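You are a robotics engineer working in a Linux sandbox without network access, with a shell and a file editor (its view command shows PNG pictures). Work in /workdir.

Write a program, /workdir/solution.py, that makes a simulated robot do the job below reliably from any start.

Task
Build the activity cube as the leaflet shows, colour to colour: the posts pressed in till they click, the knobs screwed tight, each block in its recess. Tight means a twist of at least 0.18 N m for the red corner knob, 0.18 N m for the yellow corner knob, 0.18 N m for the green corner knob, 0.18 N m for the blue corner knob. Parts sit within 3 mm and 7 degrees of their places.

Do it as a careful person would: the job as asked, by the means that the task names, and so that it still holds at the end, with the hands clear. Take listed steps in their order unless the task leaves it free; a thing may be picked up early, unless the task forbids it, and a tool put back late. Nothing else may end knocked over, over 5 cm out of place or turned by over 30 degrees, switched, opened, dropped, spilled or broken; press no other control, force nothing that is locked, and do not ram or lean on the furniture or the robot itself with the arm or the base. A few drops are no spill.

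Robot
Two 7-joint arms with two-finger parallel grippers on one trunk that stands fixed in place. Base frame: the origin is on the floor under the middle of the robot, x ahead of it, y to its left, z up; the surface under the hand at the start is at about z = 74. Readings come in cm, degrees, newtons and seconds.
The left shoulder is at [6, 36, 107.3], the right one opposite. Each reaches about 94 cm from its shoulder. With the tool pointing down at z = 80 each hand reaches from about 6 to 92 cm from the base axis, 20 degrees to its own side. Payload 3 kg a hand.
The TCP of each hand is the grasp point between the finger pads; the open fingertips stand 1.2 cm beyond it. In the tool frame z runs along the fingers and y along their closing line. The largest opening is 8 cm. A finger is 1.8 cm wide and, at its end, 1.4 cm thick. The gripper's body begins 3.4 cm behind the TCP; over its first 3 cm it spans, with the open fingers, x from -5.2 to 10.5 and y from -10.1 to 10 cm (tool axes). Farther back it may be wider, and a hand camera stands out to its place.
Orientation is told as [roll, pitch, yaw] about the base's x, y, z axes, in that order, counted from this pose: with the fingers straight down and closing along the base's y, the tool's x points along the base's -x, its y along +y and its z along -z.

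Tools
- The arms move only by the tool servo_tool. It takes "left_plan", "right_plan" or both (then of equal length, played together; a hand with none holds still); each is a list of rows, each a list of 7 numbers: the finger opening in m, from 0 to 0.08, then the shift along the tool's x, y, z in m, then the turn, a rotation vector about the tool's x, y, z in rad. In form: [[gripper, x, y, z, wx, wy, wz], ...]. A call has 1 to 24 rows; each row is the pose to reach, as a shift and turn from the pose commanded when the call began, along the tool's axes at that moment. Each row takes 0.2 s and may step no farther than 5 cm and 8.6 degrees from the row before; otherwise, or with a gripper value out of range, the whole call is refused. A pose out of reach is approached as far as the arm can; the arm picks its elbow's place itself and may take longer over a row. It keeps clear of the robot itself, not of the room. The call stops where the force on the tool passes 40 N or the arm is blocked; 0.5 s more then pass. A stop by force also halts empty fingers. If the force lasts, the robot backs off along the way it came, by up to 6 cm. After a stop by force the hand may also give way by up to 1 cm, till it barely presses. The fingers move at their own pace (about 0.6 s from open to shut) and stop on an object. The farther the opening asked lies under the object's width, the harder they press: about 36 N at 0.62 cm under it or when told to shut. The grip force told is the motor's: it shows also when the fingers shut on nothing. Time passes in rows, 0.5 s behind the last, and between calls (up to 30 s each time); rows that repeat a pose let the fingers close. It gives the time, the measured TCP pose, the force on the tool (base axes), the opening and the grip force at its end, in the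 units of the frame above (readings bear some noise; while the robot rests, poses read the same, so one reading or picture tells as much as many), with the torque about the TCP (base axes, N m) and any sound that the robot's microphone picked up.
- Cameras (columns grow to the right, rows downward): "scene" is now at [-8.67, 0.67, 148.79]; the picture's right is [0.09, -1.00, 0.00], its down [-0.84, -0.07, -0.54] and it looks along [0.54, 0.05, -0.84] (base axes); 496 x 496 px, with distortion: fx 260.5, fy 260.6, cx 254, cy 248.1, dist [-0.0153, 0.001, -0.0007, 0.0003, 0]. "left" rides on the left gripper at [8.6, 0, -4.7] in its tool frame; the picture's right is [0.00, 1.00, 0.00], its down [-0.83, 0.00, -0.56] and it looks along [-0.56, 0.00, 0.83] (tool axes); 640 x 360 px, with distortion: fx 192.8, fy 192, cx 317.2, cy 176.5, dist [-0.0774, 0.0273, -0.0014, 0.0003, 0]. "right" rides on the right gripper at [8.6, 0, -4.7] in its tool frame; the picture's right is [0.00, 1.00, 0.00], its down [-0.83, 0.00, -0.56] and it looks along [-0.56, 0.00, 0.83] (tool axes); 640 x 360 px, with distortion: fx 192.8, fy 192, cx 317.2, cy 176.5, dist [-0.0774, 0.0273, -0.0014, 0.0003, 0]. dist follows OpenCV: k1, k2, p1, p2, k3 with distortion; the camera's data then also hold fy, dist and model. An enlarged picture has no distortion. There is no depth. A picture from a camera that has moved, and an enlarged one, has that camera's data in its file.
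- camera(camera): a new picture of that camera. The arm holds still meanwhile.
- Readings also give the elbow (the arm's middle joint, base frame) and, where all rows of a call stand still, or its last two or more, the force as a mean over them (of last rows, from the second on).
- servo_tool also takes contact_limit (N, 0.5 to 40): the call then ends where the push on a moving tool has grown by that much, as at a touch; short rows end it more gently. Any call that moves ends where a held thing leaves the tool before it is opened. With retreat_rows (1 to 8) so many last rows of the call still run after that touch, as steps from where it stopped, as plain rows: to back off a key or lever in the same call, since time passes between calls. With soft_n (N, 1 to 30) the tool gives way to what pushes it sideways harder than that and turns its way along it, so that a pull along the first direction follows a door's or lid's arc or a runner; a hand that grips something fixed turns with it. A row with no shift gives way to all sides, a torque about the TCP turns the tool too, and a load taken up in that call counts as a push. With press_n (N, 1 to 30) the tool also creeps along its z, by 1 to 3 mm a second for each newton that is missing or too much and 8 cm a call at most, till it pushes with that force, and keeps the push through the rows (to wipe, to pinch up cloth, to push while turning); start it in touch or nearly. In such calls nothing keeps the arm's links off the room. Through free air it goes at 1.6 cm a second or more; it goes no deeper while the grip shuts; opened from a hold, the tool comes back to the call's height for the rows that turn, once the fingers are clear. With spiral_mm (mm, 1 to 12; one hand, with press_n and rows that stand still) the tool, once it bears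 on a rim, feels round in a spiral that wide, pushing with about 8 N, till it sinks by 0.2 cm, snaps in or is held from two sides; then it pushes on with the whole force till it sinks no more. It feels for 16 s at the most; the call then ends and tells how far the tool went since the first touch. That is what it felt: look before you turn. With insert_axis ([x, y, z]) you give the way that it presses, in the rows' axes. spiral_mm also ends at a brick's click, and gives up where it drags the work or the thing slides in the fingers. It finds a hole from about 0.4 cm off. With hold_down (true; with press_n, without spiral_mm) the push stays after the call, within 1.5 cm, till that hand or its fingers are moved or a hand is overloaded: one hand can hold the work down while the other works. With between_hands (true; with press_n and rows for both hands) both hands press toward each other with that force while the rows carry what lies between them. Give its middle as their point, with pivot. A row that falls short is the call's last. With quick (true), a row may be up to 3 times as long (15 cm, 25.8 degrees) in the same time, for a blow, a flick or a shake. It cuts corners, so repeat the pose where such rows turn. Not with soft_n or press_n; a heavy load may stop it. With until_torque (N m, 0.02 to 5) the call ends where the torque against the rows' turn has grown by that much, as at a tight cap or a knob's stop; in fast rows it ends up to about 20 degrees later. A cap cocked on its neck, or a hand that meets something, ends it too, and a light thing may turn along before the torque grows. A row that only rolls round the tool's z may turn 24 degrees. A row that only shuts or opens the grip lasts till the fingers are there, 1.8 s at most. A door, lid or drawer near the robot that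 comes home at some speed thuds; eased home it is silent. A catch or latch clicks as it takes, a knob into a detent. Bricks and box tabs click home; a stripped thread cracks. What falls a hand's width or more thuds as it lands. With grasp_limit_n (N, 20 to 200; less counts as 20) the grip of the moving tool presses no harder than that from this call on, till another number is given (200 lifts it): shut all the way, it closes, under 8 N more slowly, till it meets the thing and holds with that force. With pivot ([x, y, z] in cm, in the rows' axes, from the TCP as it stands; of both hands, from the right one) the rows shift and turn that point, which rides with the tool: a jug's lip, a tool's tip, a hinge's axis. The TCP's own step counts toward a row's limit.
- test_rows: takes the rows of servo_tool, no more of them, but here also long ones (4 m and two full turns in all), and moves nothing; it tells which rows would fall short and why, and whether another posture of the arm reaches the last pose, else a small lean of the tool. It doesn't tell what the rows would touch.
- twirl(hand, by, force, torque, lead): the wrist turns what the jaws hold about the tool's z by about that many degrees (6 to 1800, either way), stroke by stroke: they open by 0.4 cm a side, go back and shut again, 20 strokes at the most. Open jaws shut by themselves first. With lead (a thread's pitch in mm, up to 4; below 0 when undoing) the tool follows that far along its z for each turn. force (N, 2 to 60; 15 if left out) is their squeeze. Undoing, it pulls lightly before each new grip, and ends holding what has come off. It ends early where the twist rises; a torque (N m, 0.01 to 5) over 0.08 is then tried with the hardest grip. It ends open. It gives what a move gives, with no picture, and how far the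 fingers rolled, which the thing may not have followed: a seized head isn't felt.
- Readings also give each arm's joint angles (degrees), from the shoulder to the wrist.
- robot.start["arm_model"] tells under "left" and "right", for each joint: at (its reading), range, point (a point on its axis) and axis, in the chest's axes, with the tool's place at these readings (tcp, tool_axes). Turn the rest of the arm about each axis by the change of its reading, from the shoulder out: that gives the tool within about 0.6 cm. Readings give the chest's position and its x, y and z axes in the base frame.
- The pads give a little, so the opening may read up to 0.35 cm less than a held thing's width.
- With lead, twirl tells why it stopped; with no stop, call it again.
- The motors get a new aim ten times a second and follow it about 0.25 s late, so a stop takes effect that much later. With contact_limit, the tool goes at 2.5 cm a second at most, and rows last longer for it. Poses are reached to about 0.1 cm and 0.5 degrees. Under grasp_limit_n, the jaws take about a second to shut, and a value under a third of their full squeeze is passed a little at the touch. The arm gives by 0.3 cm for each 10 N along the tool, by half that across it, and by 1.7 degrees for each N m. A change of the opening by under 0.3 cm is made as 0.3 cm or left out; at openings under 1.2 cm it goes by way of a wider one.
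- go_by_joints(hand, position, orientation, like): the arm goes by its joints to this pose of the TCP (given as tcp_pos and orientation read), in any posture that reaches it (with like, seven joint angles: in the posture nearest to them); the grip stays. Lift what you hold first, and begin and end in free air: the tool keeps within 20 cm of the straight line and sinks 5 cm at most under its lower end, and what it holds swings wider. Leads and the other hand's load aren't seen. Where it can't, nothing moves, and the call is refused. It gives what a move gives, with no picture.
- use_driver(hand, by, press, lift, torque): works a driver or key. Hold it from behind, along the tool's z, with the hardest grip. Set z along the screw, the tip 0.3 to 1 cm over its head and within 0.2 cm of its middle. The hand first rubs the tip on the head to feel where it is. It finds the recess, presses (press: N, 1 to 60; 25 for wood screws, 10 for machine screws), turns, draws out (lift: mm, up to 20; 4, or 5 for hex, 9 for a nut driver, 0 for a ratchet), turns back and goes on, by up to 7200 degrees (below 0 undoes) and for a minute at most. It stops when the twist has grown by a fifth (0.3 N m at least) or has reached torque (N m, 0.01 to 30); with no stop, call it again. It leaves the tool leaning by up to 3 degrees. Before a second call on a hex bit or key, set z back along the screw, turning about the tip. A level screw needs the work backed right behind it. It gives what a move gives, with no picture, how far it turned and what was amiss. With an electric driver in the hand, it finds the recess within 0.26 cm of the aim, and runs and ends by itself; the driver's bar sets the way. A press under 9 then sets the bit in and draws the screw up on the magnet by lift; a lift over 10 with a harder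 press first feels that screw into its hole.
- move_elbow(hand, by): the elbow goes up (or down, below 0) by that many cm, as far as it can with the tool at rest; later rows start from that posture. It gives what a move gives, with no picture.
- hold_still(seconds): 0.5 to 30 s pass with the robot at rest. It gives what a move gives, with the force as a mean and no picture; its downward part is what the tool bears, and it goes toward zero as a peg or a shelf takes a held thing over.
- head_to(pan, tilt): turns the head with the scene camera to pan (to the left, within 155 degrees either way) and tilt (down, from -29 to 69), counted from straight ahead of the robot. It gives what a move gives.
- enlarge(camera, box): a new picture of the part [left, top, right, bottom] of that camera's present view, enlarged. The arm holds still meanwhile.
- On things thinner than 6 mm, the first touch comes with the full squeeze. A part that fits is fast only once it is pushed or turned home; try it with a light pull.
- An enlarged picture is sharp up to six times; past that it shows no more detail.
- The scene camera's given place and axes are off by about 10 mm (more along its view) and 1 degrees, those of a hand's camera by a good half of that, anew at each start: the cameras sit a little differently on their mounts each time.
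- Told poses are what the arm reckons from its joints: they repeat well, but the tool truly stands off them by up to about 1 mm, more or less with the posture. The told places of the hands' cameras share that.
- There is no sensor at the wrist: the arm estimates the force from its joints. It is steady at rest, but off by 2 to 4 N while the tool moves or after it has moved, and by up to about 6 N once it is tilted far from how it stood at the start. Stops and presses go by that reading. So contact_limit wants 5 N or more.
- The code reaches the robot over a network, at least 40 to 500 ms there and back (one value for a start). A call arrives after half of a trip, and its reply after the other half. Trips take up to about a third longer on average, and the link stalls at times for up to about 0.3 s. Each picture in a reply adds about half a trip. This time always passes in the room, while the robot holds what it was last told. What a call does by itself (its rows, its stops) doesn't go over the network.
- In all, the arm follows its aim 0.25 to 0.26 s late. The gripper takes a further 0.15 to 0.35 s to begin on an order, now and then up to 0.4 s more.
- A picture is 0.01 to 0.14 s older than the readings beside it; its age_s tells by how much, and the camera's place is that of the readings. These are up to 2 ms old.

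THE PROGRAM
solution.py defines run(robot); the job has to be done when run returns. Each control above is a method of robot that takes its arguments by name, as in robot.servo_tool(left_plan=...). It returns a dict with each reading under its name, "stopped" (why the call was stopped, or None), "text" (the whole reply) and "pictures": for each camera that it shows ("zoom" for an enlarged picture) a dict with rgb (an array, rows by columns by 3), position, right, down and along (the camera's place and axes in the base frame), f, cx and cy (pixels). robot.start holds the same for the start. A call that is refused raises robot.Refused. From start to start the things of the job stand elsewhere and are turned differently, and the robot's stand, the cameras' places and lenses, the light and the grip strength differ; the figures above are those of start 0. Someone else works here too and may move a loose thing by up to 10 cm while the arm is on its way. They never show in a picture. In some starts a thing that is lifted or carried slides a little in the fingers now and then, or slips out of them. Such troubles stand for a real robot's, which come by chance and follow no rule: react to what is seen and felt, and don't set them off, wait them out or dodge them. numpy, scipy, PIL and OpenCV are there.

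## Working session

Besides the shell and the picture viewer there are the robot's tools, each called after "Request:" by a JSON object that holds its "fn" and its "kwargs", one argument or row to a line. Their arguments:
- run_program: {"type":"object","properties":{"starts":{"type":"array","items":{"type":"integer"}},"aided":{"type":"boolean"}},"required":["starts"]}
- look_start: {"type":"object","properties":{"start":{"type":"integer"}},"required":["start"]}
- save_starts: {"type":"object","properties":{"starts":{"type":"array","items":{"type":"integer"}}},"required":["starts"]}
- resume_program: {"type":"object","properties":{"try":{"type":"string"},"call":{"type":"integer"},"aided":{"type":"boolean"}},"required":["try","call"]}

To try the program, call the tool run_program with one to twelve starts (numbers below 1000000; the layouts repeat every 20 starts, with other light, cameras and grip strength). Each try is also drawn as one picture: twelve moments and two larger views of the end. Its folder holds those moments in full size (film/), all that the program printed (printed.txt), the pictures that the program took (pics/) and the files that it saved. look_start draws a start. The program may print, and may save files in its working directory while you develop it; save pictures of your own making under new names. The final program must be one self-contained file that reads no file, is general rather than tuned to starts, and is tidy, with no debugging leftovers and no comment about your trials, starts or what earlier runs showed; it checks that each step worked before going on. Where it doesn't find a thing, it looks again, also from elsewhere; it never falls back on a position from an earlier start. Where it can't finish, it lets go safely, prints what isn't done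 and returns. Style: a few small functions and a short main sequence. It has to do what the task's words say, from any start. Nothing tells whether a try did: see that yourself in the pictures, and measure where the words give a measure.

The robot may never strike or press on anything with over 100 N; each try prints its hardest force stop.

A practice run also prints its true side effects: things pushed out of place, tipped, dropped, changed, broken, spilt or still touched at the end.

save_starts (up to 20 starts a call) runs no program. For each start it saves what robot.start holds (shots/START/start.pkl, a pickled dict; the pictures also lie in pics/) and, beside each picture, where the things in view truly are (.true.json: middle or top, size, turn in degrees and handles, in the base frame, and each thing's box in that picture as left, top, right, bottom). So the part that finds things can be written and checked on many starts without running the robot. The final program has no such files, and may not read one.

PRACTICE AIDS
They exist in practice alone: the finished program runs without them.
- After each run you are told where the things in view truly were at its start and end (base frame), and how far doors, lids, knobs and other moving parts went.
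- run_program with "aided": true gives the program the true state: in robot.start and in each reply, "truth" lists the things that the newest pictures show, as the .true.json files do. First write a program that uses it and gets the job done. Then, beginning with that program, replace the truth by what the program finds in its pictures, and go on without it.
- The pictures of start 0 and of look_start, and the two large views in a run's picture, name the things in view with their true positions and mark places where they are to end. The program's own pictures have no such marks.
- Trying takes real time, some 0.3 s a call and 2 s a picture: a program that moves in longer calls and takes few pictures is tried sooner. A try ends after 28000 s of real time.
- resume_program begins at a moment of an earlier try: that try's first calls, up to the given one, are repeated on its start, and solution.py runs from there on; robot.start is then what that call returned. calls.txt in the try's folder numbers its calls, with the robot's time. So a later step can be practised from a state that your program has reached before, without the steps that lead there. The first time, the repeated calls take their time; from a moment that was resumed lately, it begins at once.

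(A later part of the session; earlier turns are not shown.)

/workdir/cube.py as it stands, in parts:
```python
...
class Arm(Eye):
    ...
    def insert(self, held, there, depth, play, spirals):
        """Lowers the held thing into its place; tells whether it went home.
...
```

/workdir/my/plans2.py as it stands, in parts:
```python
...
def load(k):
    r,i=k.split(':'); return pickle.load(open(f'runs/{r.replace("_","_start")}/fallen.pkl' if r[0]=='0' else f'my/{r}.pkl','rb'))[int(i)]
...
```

```bash
cd /workdir && sed -n 900,1529p cube.py | tail -c +29400; cat my/t119.py; cat my/rex.py
```

```text
  except Setback as trouble:
            require(arm.holding or isinstance(trouble, Slip), trouble)
            if arm.holding:
                put_back(arm, part, held, source)
            require(not isinstance(part, Lid), trouble)
            print("Setback:", trouble)
            sighting = Rescue(bench, arm, part, source, np.r_[(arm.pose @ held)[:2, 3], TRAY]).sighting()
            continue
        arm.grip(part.width + 1.4)
        if isinstance(part, (Post, Knob)):
            bench.model = part.added_to(bench.model, seat)
            return
        sighting = astray(bench, arm, part, seat)
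        if not sighting:
            return
    raise Setback("it does not stay in its place")


def persist(bench, step, subject):
    """Does the step, and does it anew after a setback."""
    for attempts_left in (4, 3, 2, 1, 0):
        try:
            return step(subject)
        except Setback as trouble:
            print("Setback:", trouble)
            for arm in bench.arms:
                if not arm.parked:
                    arm.let_go()
            if not attempts_left:
                raise


def build(bench, todo):
    try:
        persist(bench, bench.calibrate, bench.right)
        persist(bench, bench.calibrate, bench.left)
        persist(bench, bench.draw_near, bench.left)
        while todo:
            persist(bench, lambda part: install(bench, part), todo[0])
            todo.pop(0)
    except Setback as trouble:
        print(f"Stopped, as {trouble}. Not done:", ", ".join(part.name for part in todo))
    for arm in bench.arms:
        with suppress(Setback):
            arm.park()


def run(robot):
    build(Bench(robot), list(PARTS))
import sys,pickle,cv2,numpy as np
sys.path.insert(0,'/workdir')
import cube as C, dev
from cube import *
sets,cube=pickle.load(open('my/r119.pkl','rb')); part=PARTS[3]
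built=moved(sum((moved(d.shape,d.seat) for d in PARTS[:3]),BASE),cube)
landing=np.array([54.8,-28.3,TRAY]); spot=landing+(0,0,3); rows=[]
for s in sets:
    views=[dev.unpack(v) for v in s]
    nb=neighbours(part,views,spot); print([(c,b.mean(0).round(1)) for c,b in nb if c not in('wood',None)])
    pose,share=pose_among(part,views,built+nb,landing); spot=np.vstack(bodies(part.shape,pose)).mean(0); print(step_of(pose),spot,share)
    row=[]
    for v,d in zip(views,s):
        im=np.ascontiguousarray(cv2.imdecode(d['png'],1)[:,:,::-1])
        for b in bodies(part.shape,pose):
            px,o=hull_of(v,b); cv2.polylines(im,[np.int32(px[o])],True,(0,0,0),1)
        for p in patches(v,'red',built+nb): cv2.polylines(im,[np.int32(p)],True,(255,0,0),1)
        row.append(cv2.resize(im,(640,360),interpolation=cv2.INTER_AREA))
    rows+=row
rows+=[0*rows[0]]*2
cv2.imwrite('my/a.png',np.vstack([np.hstack(rows[i:i+3]) for i in (0,3,6)]))
import sys,pickle,glob,time,numpy as np
sys.path.insert(0,'/workdir')
import cube as C, dev
from cube import *
np.set_printoptions(suppress=True,precision=1,linewidth=220)
for k in sys.argv[1:]:
    r,i=k.split(':'); e=pickle.load(open(f'runs/{r.replace("_","_start")}/fallen.pkl','rb'))[int(i)]
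    p=[q for q in PARTS if q.name==e['part']][0]; views=[dev.unpack(v) for v in e['views']]; t=time.process_time()
    pose,share=pose_among(p,views,e['known'],e['landing'])
    m=lambda q: np.vstack(bodies(p.shape,q)).mean(0)
    print(k,p.name,m(pose),pose[2,:3],round(share,2),'| was',m(e['pose']),e['pose'][2,:3],round(e['share'],2),'cpu',round(time.process_time()-t),flush=True)
```

```bash
cd /workdir && cat > my/lst.py <<'E'
import sys,pickle,glob
sys.path.insert(0,'/workdir')
import cube, dev
for f in sorted(glob.glob('runs/0[345]*/fallen.pkl')):
    try:
        es=pickle.load(open(f,'rb'))
        print(f.split('/')[1].replace('start',''),[(i,e['part'],round(e.get('share',0),2)) for i,e in enumerate(es) if 'panel' not in e['part']][:4], list(es[0].keys()) if 0 else '')
    except Exception as x: print(f,'ERR',repr(x)[:60])
E
python my/lst.py | grep -v '\[\] *$' | head -60
```

```text
034_1 [(0, 'yellow post', 0)] 
034_10 [(0, 'green post', 0)] 
034_12 [(0, 'red post', 0)] 
034_2 [(0, 'yellow post', 0)] 
034_3 [(0, 'red post', 0), (1, 'blue block', 0)] 
034_4 [(1, 'yellow block', 0)] 
034_6 [(0, 'yellow post', 0)] 
034_7 [(0, 'green post', 0)] 
035_13 [(0, 'blue post', 0), (1, 'blue post', 0), (2, 'blue post', 0), (3, 'blue post', 0)] 
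035_14 [(0, 'blue post', 0), (1, 'green post', 0), (2, 'green post', 0), (3, 'green post', 0)] 
035_15 [(0, 'yellow post', 0), (1, 'red post', 0)] 
035_16 [(0, 'blue post', 0), (1, 'green post', 0), (2, 'yellow post', 0), (3, 'yellow post', 0)] 
035_17 [(0, 'blue post', 0), (1, 'red post', 0)] 
035_18 [(0, 'blue post', 0), (1, 'green post', 0), (2, 'green post', 0), (3, 'green post', 0)] 
036_1 [(0, 'red post', 0.97)] 
036_3 [(0, 'yellow block', 0), (1, 'yellow block', 0), (2, 'yellow block', 0), (3, 'yellow block', 0)] 
036_4 [(0, 'yellow block', 1.0), (1, 'green block', 0.99), (2, 'green block', 0.99), (3, 'green block', 0.98)] 
036_7 [(0, 'blue post', 0.84), (1, 'yellow post', 0.66), (2, 'yellow post', 0.65), (3, 'yellow post', 0.82)] 
036_9 [(0, 'blue post', 0.93), (1, 'yellow post', 0.91), (2, 'yellow post', 0.91), (3, 'yellow post', 0.94)] 
037_14 [(0, 'green post', 0.95)] 
037_7 [(0, 'green post', 0.84), (1, 'yellow post', 0.89), (2, 'red post', 0.95)] 
037_9 [(0, 'green post', 0.87), (1, 'yellow post', 0.98), (2, 'yellow post', 0.94), (3, 'red post', 0.85)] 
046_60 [(0, 'blue knob', 0.99), (1, 'green knob', 0.97), (2, 'yellow knob', 0.18), (3, 'red knob', 0.97)] 
046_61 [(0, 'blue knob', 0.98), (1, 'green knob', 0.85), (2, 'yellow knob', 0.88), (3, 'red knob', 0)] 
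046_62 [(0, 'blue knob', 0.92), (1, 'green knob', 0.87), (2, 'yellow knob', 0.96), (3, 'red knob', 0.97)] 
046_63 [(0, 'blue knob', 0.99), (1, 'green knob', 0.99), (2, 'yellow knob', 0.95), (3, 'red knob', 1.0)] 
046_64 [(0, 'blue knob', 0.93), (1, 'blue knob', 0.91), (2, 'blue knob', 0.86), (3, 'blue knob', 0.93)] 
046_65 [(0, 'blue knob', 0.99), (1, 'green knob', 1.0), (2, 'yellow knob', 1.0), (3, 'red knob', 0.96)] 
046_66 [(0, 'blue knob', 0.93), (1, 'green knob', 0.92), (2, 'yellow knob', 0.82), (3, 'yellow knob', 0.86)] 
046_67 [(0, 'blue knob', 0.98), (1, 'blue knob', 0.99), (2, 'green knob', 1.0), (3, 'green knob', 1.0)] 
046_68 [(0, 'blue knob', 0.99), (1, 'green knob', 0.99), (2, 'green knob', 1.0), (3, 'green knob', 1.0)] 
046_69 [(0, 'blue knob', 0.61), (1, 'green knob', 1.0), (2, 'yellow knob', 0.85), (3, 'yellow knob', 0.85)] 
046_70 [(0, 'blue knob', 0.91), (1, 'green knob', 0.96), (2, 'yellow knob', 0.74), (3, 'red knob', 0.89)] 
046_71 [(0, 'green post', 0.81), (1, 'blue knob', 0.99), (2, 'green knob', 0.9), (3, 'yellow knob', 0.85)] 
```

```bash
cd /workdir && (timeout 500 python my/rex.py 037_14:0 037_7:0 037_7:1 037_7:2 037_9:0 037_9:1 037_9:3 036_7:0 036_7:1 2>&1 > my/o1.txt &) ; timeout 500 python my/rex.py 046_60:0 046_60:1 046_61:1 046_63:5 046_63:6 046_65:4 046_65:7 036_4:0 036_4:1 046_71:0 2>&1; sleep 20; cat my/o1.txt
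```

```text
046_60:0 blue knob [48.2 -0.1 87. ] [-0.  0.  1.] 0.99 | was [48.2 -0.1 87. ] [-0.  0.  1.] 0.99 cpu 2
046_60:1 green knob [ 52.1 -23.3  75.4] [-1.   0.   0.3] 0.89 | was [ 52.1 -23.1  75.5] [-0. -0.  1.] 0.97 cpu 5
046_61:1 green knob [ 62.8 -19.5  75.3] [ 0. -0.  1.] 0.94 | was [ 62.8 -19.6  75.4] [ 1.  -0.1  0.1] 0.85 cpu 5
046_63:5 green block [66.6 15.4 75. ] [1. 0. 0.] 0.98 | was [66.6 15.4 75. ] [ 1. -0.  0.] 0.98 cpu 5
046_63:6 blue block [51.5 35.8 75.8] [-1. -0.  0.] 0.96 | was [51.5 35.7 75.8] [-0. -0.  1.] 0.8 cpu 5
046_65:4 red knob [ 59.  -17.6  75.8] [-1.  -0.2  0.1] 0.97 | was [ 59.  -17.7  75.7] [ 0.8 -0.5  0. ] 0.94 cpu 5
046_65:7 green block [47.5 41.  75.9] [-0.  0.  1.] 0.9 | was [47.5 41.  75.9] [0. 0. 1.] 0.9 cpu 5
036_4:0 yellow block [44.4  9.4 75.4] [-0.9  0.5  0. ] 1.0 | was [44.4  9.4 75.4] [-0.9  0.5  0. ] 1.0 cpu 3
036_4:1 green block [50.5 29.8 75.5] [ 1. -0.  0.] 0.99 | was [50.5 29.8 75.5] [ 1. -0.  0.] 0.99 cpu 3
046_71:0 green post [ 48.6 -28.6  75.9] [-1.   0.  -0.3] 0.82 | was [ 48.6 -28.6  75.9] [ 1.  -0.  -0.3] 0.81 cpu 8
037_14:0 green post [ 41.6 -18.5  75.1] [ 0. -1.  0.] 0.95 | was [ 41.6 -18.5  75.1] [ 0. -1.  0.] 0.95 cpu 5
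037_7:0 green post [ 47.6 -41.6  76.1] [-0.9 -0.2 -0.3] 0.85 | was [ 47.6 -41.6  76.1] [-0.2  0.9 -0.3] 0.84 cpu 5
037_7:1 yellow post [ 70.8 -28.4  80.8] [0.6 0.  0.8] 0.88 | was [ 70.8 -28.4  80.8] [0.  0.6 0.8] 0.89 cpu 6
037_7:2 red post [ 60.6 -42.7  76. ] [ 1.   0.1 -0.2] 0.95 | was [ 60.6 -42.7  76. ] [ 1.   0.1 -0.2] 0.95 cpu 5
037_9:0 green post [ 55.2 -39.1  76.1] [ 0.9  0.3 -0.2] 0.88 | was [ 55.2 -39.1  76.1] [ 0.9  0.3 -0.2] 0.87 cpu 5
037_9:1 yellow post [ 68.4 -28.   77.1] [-1.  0.  0.] 0.87 | was [ 68.4 -28.   77.1] [1. 0. 0.] 0.98 cpu 5
037_9:3 red post [ 69.  -28.7  77.1] [0. 1. 0.] 1.0 | was [ 69.  -28.7  77.1] [ 1. -0. -0.] 0.85 cpu 5
036_7:0 blue post [ 63.6 -43.7  75.8] [-0.1  1.  -0.2] 0.85 | was [ 63.6 -43.7  75.8] [-0.1  1.  -0.2] 0.84 cpu 5
036_7:1 yellow post [ 69.1 -33.5  81.6] [-0.2 -0.2  1. ] 0.65 | was [ 69.1 -33.5  81.6] [-0.2 -0.2  1. ] 0.66 cpu 10
```

```bash
cd /workdir && cmp cube.py solution.py
```

```text
(no output)
```

Request:
{"fn": "run_program", "kwargs": {
  "starts": [130,131,132,133,134,135,136,137,138,139,140,141]
}}

```text
start 130: the program ran to its end; ended at 1742 s after 656 calls; force stops 0; side effects: none; picture: runs/062_start130/film.png
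truly, at the start (base frame, cm): cube base middle [62.5, 0.7, 75.0], turned -90.0 degrees; orange sun panel middle [64.6, -21.3, 78.6], turned -90.0 degrees; purple star panel middle [52.2, -21.3, 78.6], turned -90.0 degrees; teal raindrop panel middle [70.8, -21.3, 78.6], turned -90.0 degrees; pink heart panel middle [58.4, -21.3, 78.6], turned -90.0 degrees; cube lid middle [65.0, 27.2, 76.4], turned -90.0 degrees; red round block middle [51.1, 24.3, 75.9], turned -90.0 degrees; blue square block middle [51.1, 35.9, 75.9], turned -90.0 degrees; green triangle block middle [50.9, 30.6, 75.9], turned -60.0 degrees; yellow hexagon block middle [51.1, 18.5, 75.9], turned -90.0 degrees; red corner post middle [58.4, -31.8, 80.4], turned -90.0 degrees; red corner knob middle [64.6, -37.6, 75.4], turned -135.0 degrees; yellow corner post middle [70.8, -31.8, 80.4], turned -90.0 degrees; yellow corner knob middle [52.2, -37.6, 75.4], turned -135.0 degrees; green corner post middle [52.2, -31.8, 80.4], turned -90.0 degrees; green corner knob middle [70.8, -37.6, 75.4], turned -135.0 degrees
truly, at the end (base frame, cm): cube base middle [62.6, 0.4, 75.0], turned -90.0 degrees; orange sun panel middle [55.8, 0.4, 80.2], turned -90.0 degrees; purple star panel middle [62.6, -6.4, 80.2], turned 180.0 degrees; teal raindrop panel middle [69.4, 0.4, 80.2], turned -90.0 degrees; pink heart panel middle [62.6, 7.2, 80.2], turned 180.0 degrees; cube lid middle [62.6, 0.4, 86.5], turned -91.0 degrees; red round block middle [57.7, 0.4, 86.6], turned -10.0 degrees; blue square block middle [62.5, -4.6, 86.6], turned -91.0 degrees; green triangle block middle [67.1, 0.8, 86.6], turned -60.0 degrees; yellow hexagon block middle [62.6, 5.3, 86.6], turned -31.0 degrees; red corner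 post middle [55.8, 7.2, 80.9], turned -90.0 degrees; red corner knob middle [55.8, 7.2, 86.9], turned -148.0 degrees; yellow corner post middle [55.8, -6.4, 80.9], turned -90.0 degrees; yellow corner knob middle [55.8, -6.4, 86.9], turned -151.0 degrees; green corner post middle [69.4, -6.4, 80.9], turned -90.0 degrees; green corner knob middle [69.4, -6.4, 86.9], turned -150.0 degrees

start 131: the program ran to its end; ended at 1689 s after 654 calls; force stops 0; side effects: none; picture: runs/062_start131/film.png
truly, at the start (base frame, cm): cube base middle [66.1, 5.0, 75.0], turned -91.0 degrees; orange sun panel middle [68.1, -17.8, 78.6], turned -90.0 degrees; purple star panel middle [55.7, -17.8, 78.6], turned -90.0 degrees; teal raindrop panel middle [74.3, -17.7, 78.6], turned -90.0 degrees; pink heart panel middle [61.9, -17.8, 78.6], turned -90.0 degrees; cube lid middle [68.6, 30.8, 76.4], turned -90.0 degrees; red round block middle [54.7, 27.9, 75.9], turned -90.0 degrees; blue square block middle [54.7, 39.5, 75.9], turned -90.0 degrees; green triangle block middle [54.4, 34.1, 75.9], turned -60.0 degrees; yellow hexagon block middle [54.7, 22.1, 75.9], turned -90.0 degrees; red corner post middle [61.9, -28.3, 80.4], turned -90.0 degrees; red corner knob middle [68.1, -34.1, 75.4], turned -135.0 degrees; yellow corner post middle [74.3, -28.2, 80.4], turned -90.0 degrees; yellow corner knob middle [55.7, -34.1, 75.4], turned -135.0 degrees; green corner post middle [55.7, -28.3, 80.4], turned -90.0 degrees; green corner knob middle [74.3, -34.0, 75.4], turned -135.0 degrees
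truly, at the end (base frame, cm): cube base middle [60.0, 4.9, 75.0], turned -92.0 degrees; orange sun panel middle [53.1, 5.2, 80.2], turned -92.0 degrees; purple star panel middle [59.7, -1.8, 80.2], turned 178.0 degrees; teal raindrop panel middle [66.7, 4.7, 80.2], turned -92.0 degrees; pink heart panel middle [60.2, 11.7, 80.2], turned 178.0 degrees; cube lid middle [60.1, 4.9, 86.5], turned -92.0 degrees; red round block middle [55.0, 5.1, 86.6], turned -8.0 degrees; blue square block middle [59.8, -0.1, 86.6], turned -93.0 degrees; green triangle block middle [64.6, 5.2, 86.6], turned -63.0 degrees; yellow hexagon block middle [60.3, 10.0, 86.6], turned -93.0 degrees; red corner post middle [53.4, 11.9, 80.9], turned -92.0 degrees; red corner knob middle [53.4, 11.9, 86.9], turned -147.0 degrees; yellow corner post middle [53.0, -1.6, 80.9], turned -92.0 degrees; yellow corner knob middle [53.0, -1.6, 86.9], turned -146.0 degrees; green corner post middle [66.5, -2.1, 80.9], turned -92.0 degrees; green corner knob middle [66.5, -2.1, 86.9], turned -147.0 degrees
Setback: it slipped out of the fingers

start 132: the program ran to its end; ended at 1766 s after 659 calls; force stops 0; side effects: none; picture: runs/062_start132/film.png
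truly, at the start (base frame, cm): cube base middle [51.9, -2.8, 75.0], turned -90.0 degrees; orange sun panel middle [53.9, -24.8, 78.6], turned -90.0 degrees; purple star panel middle [41.5, -24.8, 78.6], turned -90.0 degrees; teal raindrop panel middle [60.1, -24.8, 78.6], turned -90.0 degrees; pink heart panel middle [47.7, -24.8, 78.6], turned -90.0 degrees; cube lid middle [54.4, 23.7, 76.4], turned -90.0 degrees; red round block middle [40.5, 20.8, 75.9], turned -90.0 degrees; blue square block middle [40.5, 32.4, 75.9], turned -90.0 degrees; green triangle block middle [40.3, 27.1, 75.9], turned -60.0 degrees; yellow hexagon block middle [40.5, 15.0, 75.9], turned -90.0 degrees; red corner post middle [47.7, -35.3, 80.4], turned -90.0 degrees; red corner knob middle [53.9, -41.1, 75.4], turned -135.0 degrees; yellow corner post middle [60.1, -35.3, 80.4], turned -90.0 degrees; yellow corner knob middle [41.5, -41.1, 75.4], turned -135.0 degrees; green corner post middle [41.5, -35.3, 80.4], turned -90.0 degrees; green corner knob middle [60.1, -41.1, 75.4], turned -135.0 degrees
truly, at the end (base frame, cm): cube base middle [51.4, -2.9, 75.0], turned -92.0 degrees; orange sun panel middle [44.5, -2.6, 80.2], turned -92.0 degrees; purple star panel middle [51.2, -9.7, 80.2], turned 178.0 degrees; teal raindrop panel middle [58.1, -3.2, 80.2], turned -92.0 degrees; pink heart panel middle [51.5, 3.9, 80.2], turned 178.0 degrees; cube lid middle [51.3, -2.9, 86.5], turned -92.0 degrees; red round block middle [46.4, -2.7, 86.6], turned -3.0 degrees; blue square block middle [51.2, -7.8, 86.6], turned -92.0 degrees; green triangle block middle [55.8, -2.6, 86.6], turned -62.0 degrees; yellow hexagon block middle [51.6, 2.1, 86.6], turned -32.0 degrees; red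 corner post middle [44.8, 4.1, 80.9], turned -92.0 degrees; red corner knob middle [44.8, 4.1, 86.9], turned -153.0 degrees; yellow corner post middle [44.3, -9.5, 80.9], turned -92.0 degrees; yellow corner knob middle [44.3, -9.5, 86.9], turned -146.0 degrees; green corner post middle [57.9, -9.9, 80.9], turned -92.0 degrees; green corner knob middle [57.9, -9.9, 86.9], turned -149.0 degrees

start 133: the program ran to its end; ended at 1838 s after 697 calls; force stops 0; side effects: none; picture: runs/062_start133/film.png
truly, at the start (base frame, cm): cube base middle [61.5, 8.9, 75.0], turned -96.0 degrees; orange sun panel middle [64.5, -14.2, 78.6], turned -90.0 degrees; purple star panel middle [52.1, -14.2, 78.6], turned -90.0 degrees; teal raindrop panel middle [70.7, -14.2, 78.6], turned -90.0 degrees; pink heart panel middle [58.3, -14.2, 78.6], turned -90.0 degrees; cube lid middle [64.7, 35.6, 76.4], turned -88.0 degrees; red round block middle [50.9, 32.3, 75.9], turned -88.0 degrees; blue square block middle [50.6, 43.9, 75.9], turned -88.0 degrees; green triangle block middle [50.4, 38.5, 75.9], turned -58.0 degrees; yellow hexagon block middle [51.0, 26.5, 75.9], turned -88.0 degrees; red corner post middle [58.3, -24.7, 80.4], turned -90.0 degrees; red corner knob middle [64.5, -30.5, 75.4], turned -135.0 degrees; yellow corner post middle [70.7, -24.7, 80.4], turned -90.0 degrees; yellow corner knob middle [52.1, -30.5, 75.4], turned -135.0 degrees; green corner post middle [52.1, -24.7, 80.4], turned -90.0 degrees; green corner knob middle [70.7, -30.5, 75.4], turned -135.0 degrees
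truly, at the end (base frame, cm): cube base middle [56.4, 9.1, 75.0], turned -97.0 degrees; orange sun panel middle [49.7, 10.0, 80.2], turned -97.0 degrees; purple star panel middle [55.7, 2.4, 80.2], turned 173.0 degrees; teal raindrop panel middle [63.2, 8.3, 80.2], turned -97.0 degrees; pink heart panel middle [57.3, 15.9, 80.2], turned 173.0 degrees; cube lid middle [56.5, 9.2, 86.5], turned -97.0 degrees; red round block middle [51.6, 9.8, 86.6], turned -11.0 degrees; blue square block middle [55.8, 4.3, 86.6], turned -97.0 degrees; green triangle block middle [60.8, 8.2, 86.6], turned 53.0 degrees; yellow hexagon block middle [57.0, 14.2, 86.6], turned -37.0 degrees; red corner post middle [50.5, 16.7, 80.9], turned -97.0 degrees; red corner knob middle [50.5, 16.7, 86.9], turned -153.0 degrees; yellow corner post middle [48.9, 3.2, 80.9], turned -97.0 degrees; yellow corner knob middle [48.9, 3.2, 86.9], turned -159.0 degrees; green corner post middle [62.4, 1.6, 80.9], turned -97.0 degrees; green corner knob middle [62.4, 1.6, 86.9], turned -154.0 degrees

start 134: the program ran to its end; ended at 1611 s after 644 calls; force stops 0; side effects: none; picture: runs/062_start134/film.png
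truly, at the start (base frame, cm): cube base middle [59.0, 4.3, 75.0], turned -90.0 degrees; orange sun panel middle [61.0, -17.8, 78.6], turned -90.0 degrees; purple star panel middle [48.6, -17.8, 78.6], turned -90.0 degrees; teal raindrop panel middle [67.2, -17.8, 78.6], turned -90.0 degrees; pink heart panel middle [54.8, -17.8, 78.6], turned -90.0 degrees; cube lid middle [61.5, 30.8, 76.4], turned -90.0 degrees; red round block middle [47.6, 27.9, 75.9], turned -90.0 degrees; blue square block middle [47.6, 39.5, 75.9], turned -90.0 degrees; green triangle block middle [47.3, 34.1, 75.9], turned -60.0 degrees; yellow hexagon block middle [47.6, 22.1, 75.9], turned -90.0 degrees; red corner post middle [54.8, -28.3, 80.4], turned -90.0 degrees; red corner knob middle [61.0, -34.1, 75.4], turned -135.0 degrees; yellow corner post middle [67.2, -28.3, 80.4], turned -90.0 degrees; yellow corner knob middle [48.6, -34.1, 75.4], turned -135.0 degrees; green corner post middle [48.6, -28.3, 80.4], turned -90.0 degrees; green corner knob middle [67.2, -34.1, 75.4], turned -135.0 degrees
truly, at the end (base frame, cm): cube base middle [58.7, 4.2, 75.0], turned -91.0 degrees; orange sun panel middle [51.9, 4.4, 80.2], turned -91.0 degrees; purple star panel middle [58.5, -2.6, 80.2], turned 179.0 degrees; teal raindrop panel middle [65.5, 4.1, 80.2], turned -91.0 degrees; pink heart panel middle [58.7, 11.0, 80.2], turned 179.0 degrees; cube lid middle [58.7, 4.2, 86.5], turned -91.0 degrees; red round block middle [53.8, 4.4, 86.6], turned -7.0 degrees; blue square block middle [58.6, -0.7, 86.6], turned -91.0 degrees; green triangle block middle [63.2, 4.6, 86.6], turned -61.0 degrees; yellow hexagon block middle [58.8, 9.3, 86.6], turned -32.0 degrees; red corner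 post middle [52.0, 11.1, 80.9], turned -91.0 degrees; red corner knob middle [52.0, 11.1, 86.9], turned -142.0 degrees; yellow corner post middle [51.8, -2.5, 80.9], turned -91.0 degrees; yellow corner knob middle [51.8, -2.5, 86.9], turned -140.0 degrees; green corner post middle [65.4, -2.7, 80.9], turned -91.0 degrees; green corner knob middle [65.4, -2.7, 86.9], turned -141.0 degrees
Setback: it is no longer where it was

start 135: the program ran to its end; ended at 1716 s after 667 calls; force stops 0; side effects: none; picture: runs/062_start135/film.png
truly, at the start (base frame, cm): cube base middle [59.0, 11.3, 75.0], turned -90.0 degrees; orange sun panel middle [61.0, -10.7, 78.6], turned -90.0 degrees; purple star panel middle [48.6, -10.7, 78.6], turned -90.0 degrees; teal raindrop panel middle [67.2, -10.7, 78.6], turned -90.0 degrees; pink heart panel middle [54.8, -10.7, 78.6], turned -90.0 degrees; cube lid middle [61.5, 37.8, 76.4], turned -90.0 degrees; red round block middle [47.6, 34.9, 75.9], turned -90.0 degrees; blue square block middle [47.6, 46.5, 75.9], turned -90.0 degrees; green triangle block middle [47.3, 41.2, 75.9], turned -60.0 degrees; yellow hexagon block middle [47.6, 29.1, 75.9], turned -90.0 degrees; red corner post middle [54.8, -21.2, 80.4], turned -90.0 degrees; red corner knob middle [61.0, -27.0, 75.4], turned -135.0 degrees; yellow corner post middle [67.2, -21.2, 80.4], turned -90.0 degrees; yellow corner knob middle [48.6, -27.0, 75.4], turned -135.0 degrees; green corner post middle [48.6, -21.2, 80.4], turned -90.0 degrees; green corner knob middle [67.2, -27.0, 75.4], turned -135.0 degrees
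truly, at the end (base frame, cm): cube base middle [54.2, 11.6, 75.0], turned -91.0 degrees; orange sun panel middle [47.5, 11.8, 80.2], turned -91.0 degrees; purple star panel middle [54.2, 4.8, 80.2], turned 179.0 degrees; teal raindrop panel middle [61.1, 11.4, 80.2], turned -91.0 degrees; pink heart panel middle [54.4, 18.4, 80.2], turned 178.0 degrees; cube lid middle [54.3, 11.6, 86.5], turned -91.0 degrees; red round block middle [49.2, 11.7, 86.6], turned -6.0 degrees; blue square block middle [54.1, 6.5, 86.6], turned -91.0 degrees; green triangle block middle [58.6, 11.0, 86.6], turned 58.0 degrees; yellow hexagon block middle [54.3, 16.6, 86.6], turned -31.0 degrees; red corner post middle [47.6, 18.5, 80.9], turned -91.0 degrees; red corner knob middle [47.6, 18.5, 86.9], turned -154.0 degrees; yellow corner post middle [47.3, 4.9, 80.9], turned -91.0 degrees; yellow corner knob middle [47.3, 4.9, 86.9], turned -154.0 degrees; green corner post middle [60.9, 4.6, 80.9], turned -91.0 degrees; green corner knob middle [60.9, 4.6, 86.9], turned -146.0 degrees

start 136: the program ran to its end; ended at 1725 s after 642 calls; force stops 0; side effects: none; picture: runs/062_start136/film.png
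truly, at the start (base frame, cm): cube base middle [62.1, 1.2, 75.0], turned -93.0 degrees; orange sun panel middle [64.5, -21.3, 78.6], turned -90.0 degrees; purple star panel middle [52.1, -21.3, 78.6], turned -90.0 degrees; teal raindrop panel middle [70.7, -21.3, 78.6], turned -90.0 degrees; pink heart panel middle [58.3, -21.3, 78.6], turned -90.0 degrees; cube lid middle [65.0, 27.2, 76.4], turned -90.0 degrees; red round block middle [51.1, 24.3, 75.9], turned -90.0 degrees; blue square block middle [51.1, 35.9, 75.9], turned -90.0 degrees; green triangle block middle [50.9, 30.6, 75.9], turned -60.0 degrees; yellow hexagon block middle [51.1, 18.5, 75.9], turned -90.0 degrees; red corner post middle [58.3, -31.8, 80.4], turned -90.0 degrees; red corner knob middle [64.5, -37.6, 75.4], turned -135.0 degrees; yellow corner post middle [70.7, -31.8, 80.4], turned -90.0 degrees; yellow corner knob middle [52.1, -37.6, 75.4], turned -135.0 degrees; green corner post middle [52.1, -31.8, 80.4], turned -90.0 degrees; green corner knob middle [70.7, -37.6, 75.4], turned -135.0 degrees
truly, at the end (base frame, cm): cube base middle [61.6, 1.1, 75.0], turned -93.0 degrees; orange sun panel middle [54.8, 1.5, 80.2], turned -94.0 degrees; purple star panel middle [61.1, -5.6, 80.2], turned 177.0 degrees; teal raindrop panel middle [68.4, 0.8, 80.2], turned -93.0 degrees; pink heart panel middle [62.0, 7.9, 80.2], turned 177.0 degrees; cube lid middle [61.6, 1.1, 86.5], turned -93.0 degrees; red round block middle [56.6, 1.3, 86.6], turned -8.0 degrees; blue square block middle [61.4, -3.8, 86.6], turned -93.0 degrees; green triangle block middle [66.0, 1.4, 86.6], turned -63.0 degrees; yellow hexagon block middle [61.9, 6.2, 86.6], turned -93.0 degrees; red corner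 post middle [55.2, 8.3, 80.9], turned -93.0 degrees; red corner knob middle [55.2, 8.3, 86.9], turned -153.0 degrees; yellow corner post middle [54.4, -5.3, 80.9], turned -93.0 degrees; yellow corner knob middle [54.4, -5.3, 86.9], turned -149.0 degrees; green corner post middle [68.0, -6.1, 80.9], turned -93.0 degrees; green corner knob middle [68.0, -6.1, 86.9], turned -144.0 degrees

start 137: the program ran to its end; ended at 1711 s after 686 calls; force stops 0; side effects: none; picture: runs/062_start137/film.png
truly, at the start (base frame, cm): cube base middle [62.5, 7.8, 75.0], turned -90.0 degrees; orange sun panel middle [64.5, -14.2, 78.6], turned -90.0 degrees; purple star panel middle [52.1, -14.2, 78.6], turned -90.0 degrees; teal raindrop panel middle [70.7, -14.2, 78.6], turned -90.0 degrees; pink heart panel middle [58.3, -14.2, 78.6], turned -90.0 degrees; cube lid middle [64.4, 34.8, 76.4], turned -90.0 degrees; red round block middle [50.5, 31.8, 75.9], turned -90.0 degrees; blue square block middle [50.4, 43.4, 75.9], turned -90.0 degrees; green triangle block middle [50.2, 38.1, 75.9], turned -60.0 degrees; yellow hexagon block middle [50.5, 26.0, 75.9], turned -90.0 degrees; red corner post middle [58.3, -24.7, 80.4], turned -90.0 degrees; red corner knob middle [64.5, -30.5, 75.4], turned -135.0 degrees; yellow corner post middle [70.7, -24.7, 80.4], turned -90.0 degrees; yellow corner knob middle [52.1, -30.5, 75.4], turned -135.0 degrees; green corner post middle [52.1, -24.7, 80.4], turned -90.0 degrees; green corner knob middle [70.7, -30.5, 75.4], turned -135.0 degrees
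truly, at the end (base frame, cm): cube base middle [57.1, 7.3, 75.0], turned -90.0 degrees; orange sun panel middle [50.3, 7.4, 80.2], turned -90.0 degrees; purple star panel middle [57.0, 0.5, 80.2], turned 180.0 degrees; teal raindrop panel middle [64.0, 7.2, 80.2], turned -90.0 degrees; pink heart panel middle [57.2, 14.2, 80.2], turned 180.0 degrees; cube lid middle [57.1, 7.3, 86.5], turned -91.0 degrees; red round block middle [52.1, 7.4, 86.6], turned -10.0 degrees; blue square block middle [57.0, 2.4, 86.6], turned -90.0 degrees; green triangle block middle [61.6, 6.8, 86.6], turned 60.0 degrees; yellow hexagon block middle [57.2, 12.4, 86.6], turned -31.0 degrees; red corner post middle [50.4, 14.2, 80.9], turned -91.0 degrees; red corner knob middle [50.4, 14.2, 86.9], turned -146.0 degrees; yellow corner post middle [50.3, 0.6, 80.9], turned -91.0 degrees; yellow corner knob middle [50.3, 0.6, 86.9], turned -142.0 degrees; green corner post middle [63.9, 0.5, 80.9], turned -91.0 degrees; green corner knob middle [63.9, 0.5, 86.9], turned -143.0 degrees

start 138: the program ran to its end; ended at 1647 s after 646 calls; force stops 0; side effects: none; picture: runs/062_start138/film.png
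truly, at the start (base frame, cm): cube base middle [59.0, 4.2, 75.0], turned -90.0 degrees; orange sun panel middle [61.0, -17.8, 78.6], turned -90.0 degrees; purple star panel middle [48.6, -17.8, 78.6], turned -90.0 degrees; teal raindrop panel middle [67.2, -17.8, 78.6], turned -90.0 degrees; pink heart panel middle [54.8, -17.8, 78.6], turned -90.0 degrees; cube lid middle [61.5, 30.8, 76.4], turned -90.0 degrees; red round block middle [47.6, 27.9, 75.9], turned -90.0 degrees; blue square block middle [47.6, 39.5, 75.9], turned -90.0 degrees; green triangle block middle [47.3, 34.1, 75.9], turned -60.0 degrees; yellow hexagon block middle [47.6, 22.1, 75.9], turned -90.0 degrees; red corner post middle [54.8, -28.3, 80.4], turned -90.0 degrees; red corner knob middle [61.0, -34.1, 75.4], turned -135.0 degrees; yellow corner post middle [67.2, -28.3, 80.4], turned -90.0 degrees; yellow corner knob middle [48.6, -34.1, 75.4], turned -135.0 degrees; green corner post middle [48.6, -28.3, 80.4], turned -90.0 degrees; green corner knob middle [67.2, -34.1, 75.4], turned -135.0 degrees
truly, at the end (base frame, cm): cube base middle [58.7, 3.9, 75.0], turned -90.0 degrees; orange sun panel middle [51.9, 3.9, 80.2], turned -90.0 degrees; purple star panel middle [58.7, -2.8, 80.2], turned 180.0 degrees; teal raindrop panel middle [65.5, 3.9, 80.2], turned -90.0 degrees; pink heart panel middle [58.8, 10.8, 80.2], turned 180.0 degrees; cube lid middle [58.8, 3.9, 86.5], turned -91.0 degrees; red round block middle [53.9, 4.0, 86.6], turned -1.0 degrees; blue square block middle [58.8, -1.0, 86.6], turned -91.0 degrees; green triangle block middle [63.2, 4.3, 86.6], turned -61.0 degrees; yellow hexagon block middle [58.8, 8.9, 86.6], turned -31.0 degrees; red corner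 post middle [52.0, 10.8, 80.9], turned -90.0 degrees; red corner knob middle [52.0, 10.8, 86.9], turned -148.0 degrees; yellow corner post middle [51.9, -2.8, 80.9], turned -90.0 degrees; yellow corner knob middle [51.9, -2.8, 86.9], turned -143.0 degrees; green corner post middle [65.5, -2.9, 80.9], turned -90.0 degrees; green corner knob middle [65.5, -2.9, 86.9], turned -147.0 degrees

start 139: the program ran to its end; ended at 1916 s after 643 calls; force stops 0; side effects: none; picture: runs/062_start139/film.png
truly, at the start (base frame, cm): cube base middle [59.0, 4.2, 75.0], turned -90.0 degrees; orange sun panel middle [61.0, -17.8, 78.6], turned -90.0 degrees; purple star panel middle [48.6, -17.8, 78.6], turned -90.0 degrees; teal raindrop panel middle [67.2, -17.8, 78.6], turned -90.0 degrees; pink heart panel middle [54.8, -17.8, 78.6], turned -90.0 degrees; cube lid middle [61.5, 30.8, 76.4], turned -90.0 degrees; red round block middle [47.6, 27.9, 75.9], turned -90.0 degrees; blue square block middle [47.6, 39.5, 75.9], turned -90.0 degrees; green triangle block middle [47.3, 34.1, 75.9], turned -60.0 degrees; yellow hexagon block middle [47.6, 22.1, 75.9], turned -90.0 degrees; red corner post middle [54.8, -28.3, 80.4], turned -90.0 degrees; red corner knob middle [61.0, -34.1, 75.4], turned -135.0 degrees; yellow corner post middle [67.2, -28.3, 80.4], turned -90.0 degrees; yellow corner knob middle [48.6, -34.1, 75.4], turned -135.0 degrees; green corner post middle [48.6, -28.3, 80.4], turned -90.0 degrees; green corner knob middle [67.2, -34.1, 75.4], turned -135.0 degrees
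truly, at the end (base frame, cm): cube base middle [58.8, 4.1, 75.0], turned -91.0 degrees; orange sun panel middle [52.0, 4.3, 80.2], turned -91.0 degrees; purple star panel middle [58.6, -2.6, 80.2], turned 179.0 degrees; teal raindrop panel middle [65.6, 4.0, 80.2], turned -91.0 degrees; pink heart panel middle [58.9, 10.9, 80.2], turned 179.0 degrees; cube lid middle [58.9, 4.1, 86.5], turned -91.0 degrees; red round block middle [53.9, 4.2, 86.6], turned -4.0 degrees; blue square block middle [58.9, -1.0, 86.6], turned -91.0 degrees; green triangle block middle [63.4, 4.5, 86.6], turned -61.0 degrees; yellow hexagon block middle [59.0, 9.0, 86.6], turned -31.0 degrees; red corner post middle [52.2, 11.0, 80.9], turned -91.0 degrees; red corner knob middle [52.2, 11.0, 86.9], turned -149.0 degrees; yellow corner post middle [51.9, -2.6, 80.9], turned -91.0 degrees; yellow corner knob middle [51.9, -2.6, 86.9], turned -149.0 degrees; green corner post middle [65.5, -2.8, 80.9], turned -91.0 degrees; green corner knob middle [65.5, -2.8, 86.9], turned -152.0 degrees

start 140: the program ran to its end; ended at 1939 s after 709 calls; force stops 0; side effects: none; picture: runs/062_start140/film.png
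truly, at the start (base frame, cm): cube base middle [44.6, 6.8, 75.0], turned -90.0 degrees; orange sun panel middle [46.9, -17.8, 78.6], turned -90.0 degrees; purple star panel middle [34.5, -17.8, 78.6], turned -90.0 degrees; teal raindrop panel middle [53.1, -17.8, 78.6], turned -90.0 degrees; pink heart panel middle [40.7, -17.8, 78.6], turned -90.0 degrees; cube lid middle [47.2, 33.3, 76.4], turned -92.0 degrees; red round block middle [33.2, 30.8, 75.9], turned -92.0 degrees; blue square block middle [33.5, 42.4, 75.9], turned -92.0 degrees; green triangle block middle [33.1, 37.1, 75.9], turned -62.0 degrees; yellow hexagon block middle [33.0, 25.0, 75.9], turned -92.0 degrees; red corner post middle [40.7, -28.3, 80.4], turned -90.0 degrees; red corner knob middle [46.9, -34.1, 75.4], turned -135.0 degrees; yellow corner post middle [53.1, -28.3, 80.4], turned -90.0 degrees; yellow corner knob middle [34.5, -34.1, 75.4], turned -135.0 degrees; green corner post middle [34.5, -28.3, 80.4], turned -90.0 degrees; green corner knob middle [53.1, -34.1, 75.4], turned -135.0 degrees
truly, at the end (base frame, cm): cube base middle [44.0, 6.6, 75.0], turned -91.0 degrees; orange sun panel middle [37.2, 6.8, 80.2], turned -91.0 degrees; purple star panel middle [43.8, -0.2, 80.2], turned 179.0 degrees; teal raindrop panel middle [50.8, 6.4, 80.2], turned -91.0 degrees; pink heart panel middle [44.2, 13.4, 80.2], turned 179.0 degrees; cube lid middle [44.1, 6.6, 86.5], turned -91.0 degrees; red round block middle [39.0, 6.7, 86.6], turned -5.0 degrees; blue square block middle [44.0, 1.6, 86.6], turned -91.0 degrees; green triangle block middle [48.5, 7.0, 86.6], turned -61.0 degrees; yellow hexagon block middle [44.2, 11.7, 86.6], turned -91.0 degrees; red corner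 post middle [37.3, 13.6, 80.9], turned -92.0 degrees; red corner knob middle [37.3, 13.6, 86.9], turned -143.0 degrees; yellow corner post middle [37.1, 0.0, 80.9], turned -91.0 degrees; yellow corner knob middle [37.1, 0.0, 86.9], turned -130.0 degrees; green corner post middle [50.7, -0.3, 80.9], turned -91.0 degrees; green corner knob middle [50.7, -0.3, 86.9], turned -144.0 degrees
Setback: it is no longer where it was

start 141: the program ran to its end; ended at 1698 s after 646 calls; force stops 0; side effects: none; picture: runs/062_start141/film.png
truly, at the start (base frame, cm): cube base middle [55.0, 2.1, 75.0], turned -86.0 degrees; orange sun panel middle [56.8, -20.9, 78.6], turned -90.0 degrees; purple star panel middle [44.4, -20.9, 78.6], turned -90.0 degrees; teal raindrop panel middle [63.0, -20.9, 78.6], turned -90.0 degrees; pink heart panel middle [50.6, -20.9, 78.6], turned -90.0 degrees; cube lid middle [57.9, 29.0, 76.4], turned -90.0 degrees; red round block middle [44.0, 26.2, 75.9], turned -90.0 degrees; blue square block middle [44.0, 37.8, 75.9], turned -90.0 degrees; green triangle block middle [43.7, 32.5, 75.9], turned -60.0 degrees; yellow hexagon block middle [43.9, 20.4, 75.9], turned -90.0 degrees; red corner post middle [50.6, -31.4, 80.4], turned -90.0 degrees; red corner knob middle [56.8, -37.2, 75.4], turned -135.0 degrees; yellow corner post middle [63.0, -31.4, 80.4], turned -90.0 degrees; yellow corner knob middle [44.4, -37.2, 75.4], turned -135.0 degrees; green corner post middle [44.4, -31.4, 80.4], turned -90.0 degrees; green corner knob middle [63.0, -37.2, 75.4], turned -135.0 degrees
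truly, at the end (base frame, cm): cube base middle [54.9, 2.0, 75.0], turned -86.0 degrees; orange sun panel middle [48.1, 1.5, 80.2], turned -86.0 degrees; purple star panel middle [55.5, -4.8, 80.2], turned -176.0 degrees; teal raindrop panel middle [61.7, 2.5, 80.2], turned -86.0 degrees; pink heart panel middle [54.3, 8.8, 80.2], turned -176.0 degrees; cube lid middle [54.9, 2.0, 86.5], turned -86.0 degrees; red round block middle [50.0, 1.7, 86.6], turned -2.0 degrees; blue square block middle [55.4, -3.0, 86.6], turned -86.0 degrees; green triangle block middle [59.3, 2.8, 86.6], turned -56.0 degrees; yellow hexagon block middle [54.6, 7.0, 86.6], turned -146.0 degrees; red corner post middle [47.6, 8.3, 80.9], turned -86.0 degrees; red corner knob middle [47.6, 8.3, 86.9], turned -137.0 degrees; yellow corner post middle [48.6, -5.3, 80.9], turned -86.0 degrees; yellow corner knob middle [48.6, -5.3, 86.9], turned -135.0 degrees; green corner post middle [62.2, -4.3, 80.9], turned -86.0 degrees; green corner knob middle [62.2, -4.3, 86.9], turned -142.0 degrees
```

```bash
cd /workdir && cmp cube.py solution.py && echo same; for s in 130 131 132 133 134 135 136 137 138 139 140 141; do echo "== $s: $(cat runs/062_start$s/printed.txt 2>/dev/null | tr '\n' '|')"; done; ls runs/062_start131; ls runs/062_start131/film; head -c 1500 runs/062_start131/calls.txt
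```

```text
same
== 130: 
== 131: Setback: it slipped out of the fingers|
== 132: 
== 133: 
== 134: Setback: it is no longer where it was|
== 135: 
== 136: 
== 137: 
== 138: 
== 139: 
== 140: Setback: it is no longer where it was|
== 141: 
calls.txt
film
film.png
pics
printed.txt
solution.py
00_0s.png
01_45s.png
02_85s.png
03_145s.png
04_205s.png
05_314s.png
06_438s.png
07_699s.png
08_850s.png
09_1165s.png
10_1388s.png
11_1689s.png
1 1.2 s head_to
2 1.3 s camera
3 1.5 s test_rows
4 4.1 s servo_tool
5 4.9 s go_by_joints
6 5.0 s test_rows
7 7.0 s servo_tool
8 8.1 s go_by_joints
9 8.2 s enlarge
10 8.7 s enlarge
11 9.2 s enlarge
12 9.5 s enlarge
13 13.6 s servo_tool
14 13.7 s enlarge
15 16.1 s servo_tool
16 16.2 s enlarge
17 18.6 s servo_tool
18 18.8 s enlarge
19 22.0 s servo_tool
20 22.1 s enlarge
21 25.4 s servo_tool
22 25.4 s enlarge
23 29.3 s servo_tool
24 29.4 s enlarge
25 31.6 s servo_tool
26 31.7 s enlarge
27 35.3 s servo_tool
28 35.4 s enlarge
29 40.1 s servo_tool
30 40.1 s enlarge
31 41.3 s servo_tool
32 41.4 s test_rows
33 45.2 s servo_tool
34 46.5 s go_by_joints
35 46.6 s enlarge
36 47.1 s enlarge
37 47.5 s enlarge
38 47.9 s enlarge
39 51.6 s servo_tool
40 51.7 s enlarge
41 53.9 s servo_tool
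42 54.0 s enlarge
43 56.4 s servo_tool
44 56.5 s enlarge
45 59.7 s servo_tool
46 59.8 s enlarge
47 63.1 s servo_tool
48 63.2 s enlarge
49 67.0 s servo_tool
50 67.1 s enlarge
51 69.3 s servo_tool
52 69.4 s enlarge
53 72.9 s servo_tool
54 73.0 s enlarge
55 77.6 s servo_tool
56 77.7 s enlarge
57 80.2 s servo_tool
58 80.3 s enlarge
59 82.0 s servo_tool
60 85.5 s servo_tool
61 87.7 s servo_tool
62 92.3 s servo_tool
63 93.5 s servo_tool
64 95.1 s servo_tool
65 96.7 s servo_tool
66 96.8 s enlarge
67 98.1 s servo_tool
68 98.2 s test_rows
69 101.6 s servo_tool
70 102.5 s go_by_joints
71 102.5 s enlarge
72 102.8 s enlarge
73 103.0 s enlarge
74 105.9 s servo_tool
75 106.0 s enlarge
76 106.9 s servo_tool
77 109.5 s servo
```

View /workdir/runs/062_start131/film.png

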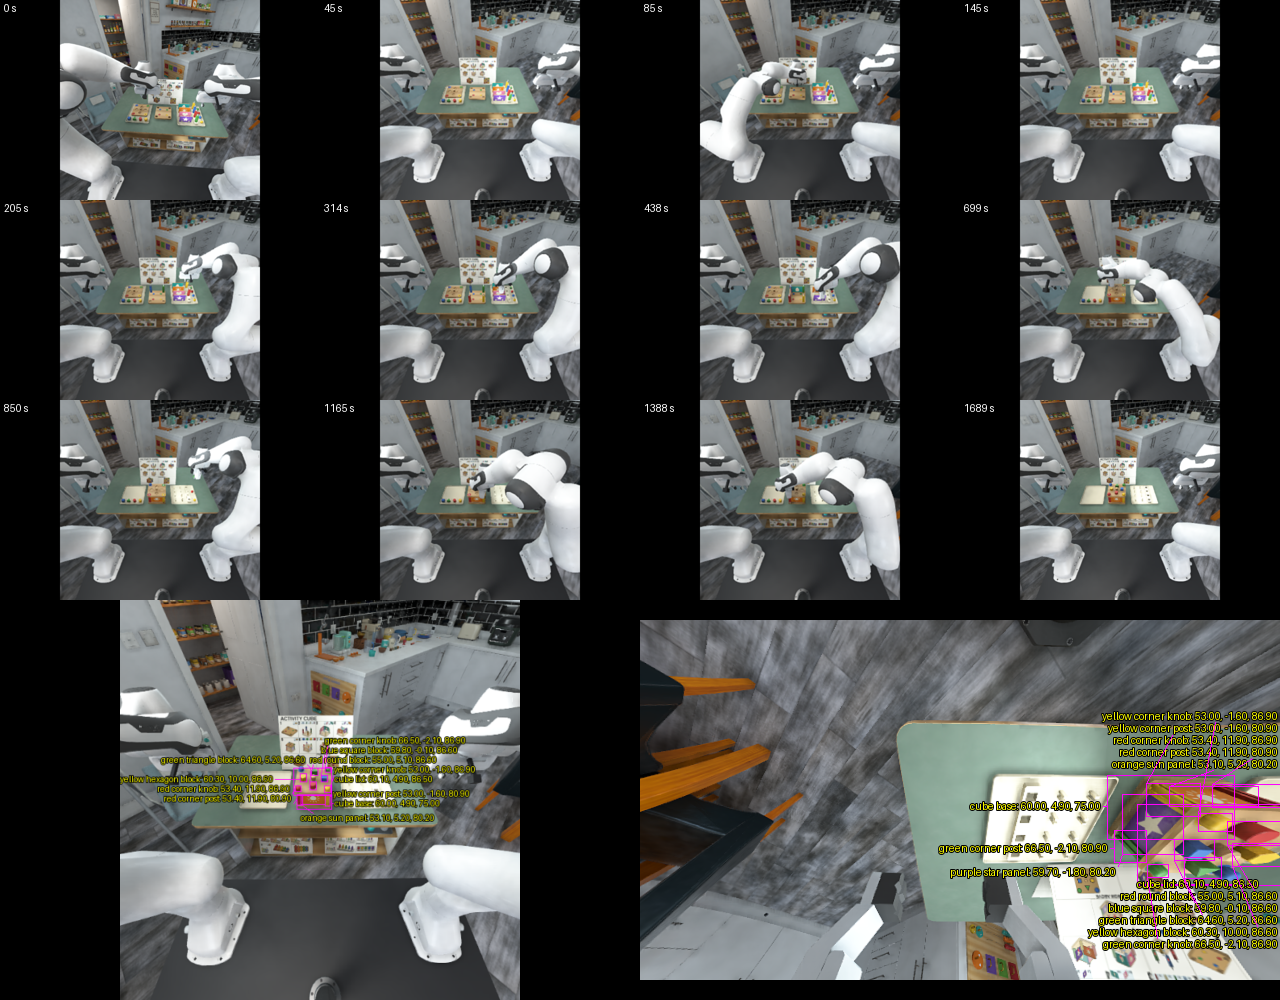

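```bash
cd /workdir && ls runs/062_start131/pics | tail -8; ls runs/062_start131/pics | wc -l; ls runs/062_start131/pics | head -5; python - <<'E'
import cv2
print(cv2.imread('runs/062_start131/film/11_1689s.png').shape)
E
```

```text
703_zoom.json
703_zoom.png
704_zoom.json
704_zoom.png
710_zoom.json
710_zoom.png
711_zoom.json
711_zoom.png
358
000_left.json
000_left.png
000_right.json
000_right.png
000_scene.json
(400, 640, 3)
```

```bash
cd /workdir && python - <<'E'
import cv2,glob,numpy as np
tiles=[]
for s in range(130,142):
    fs=sorted(glob.glob(f'runs/062_start{s}/pics/*_zoom.png'))
    im=cv2.resize(cv2.imread(fs[-2]),(480,270),interpolation=cv2.INTER_AREA)
    cv2.putText(im,str(s),(5,22),0,0.8,(0,0,0),2); tiles.append(im)
cv2.imwrite('my/end062.png',np.vstack([np.hstack(tiles[i:i+3]) for i in range(0,12,3)]))
tiles=[]
for s in range(130,142):
    f=sorted(glob.glob(f'runs/062_start{s}/film/11_*.png'))[0]
    im=cv2.imread(f)[100:230,210:430]
    im=cv2.resize(im,(480,284),interpolation=cv2.INTER_CUBIC)
    cv2.putText(im,str(s),(5,22),0,0.8,(0,255,255),2); tiles.append(im)
cv2.imwrite('my/end062b.png',np.vstack([np.hstack(tiles[i:i+3]) for i in range(0,12,3)]))
E
```

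```text
(no output)
```

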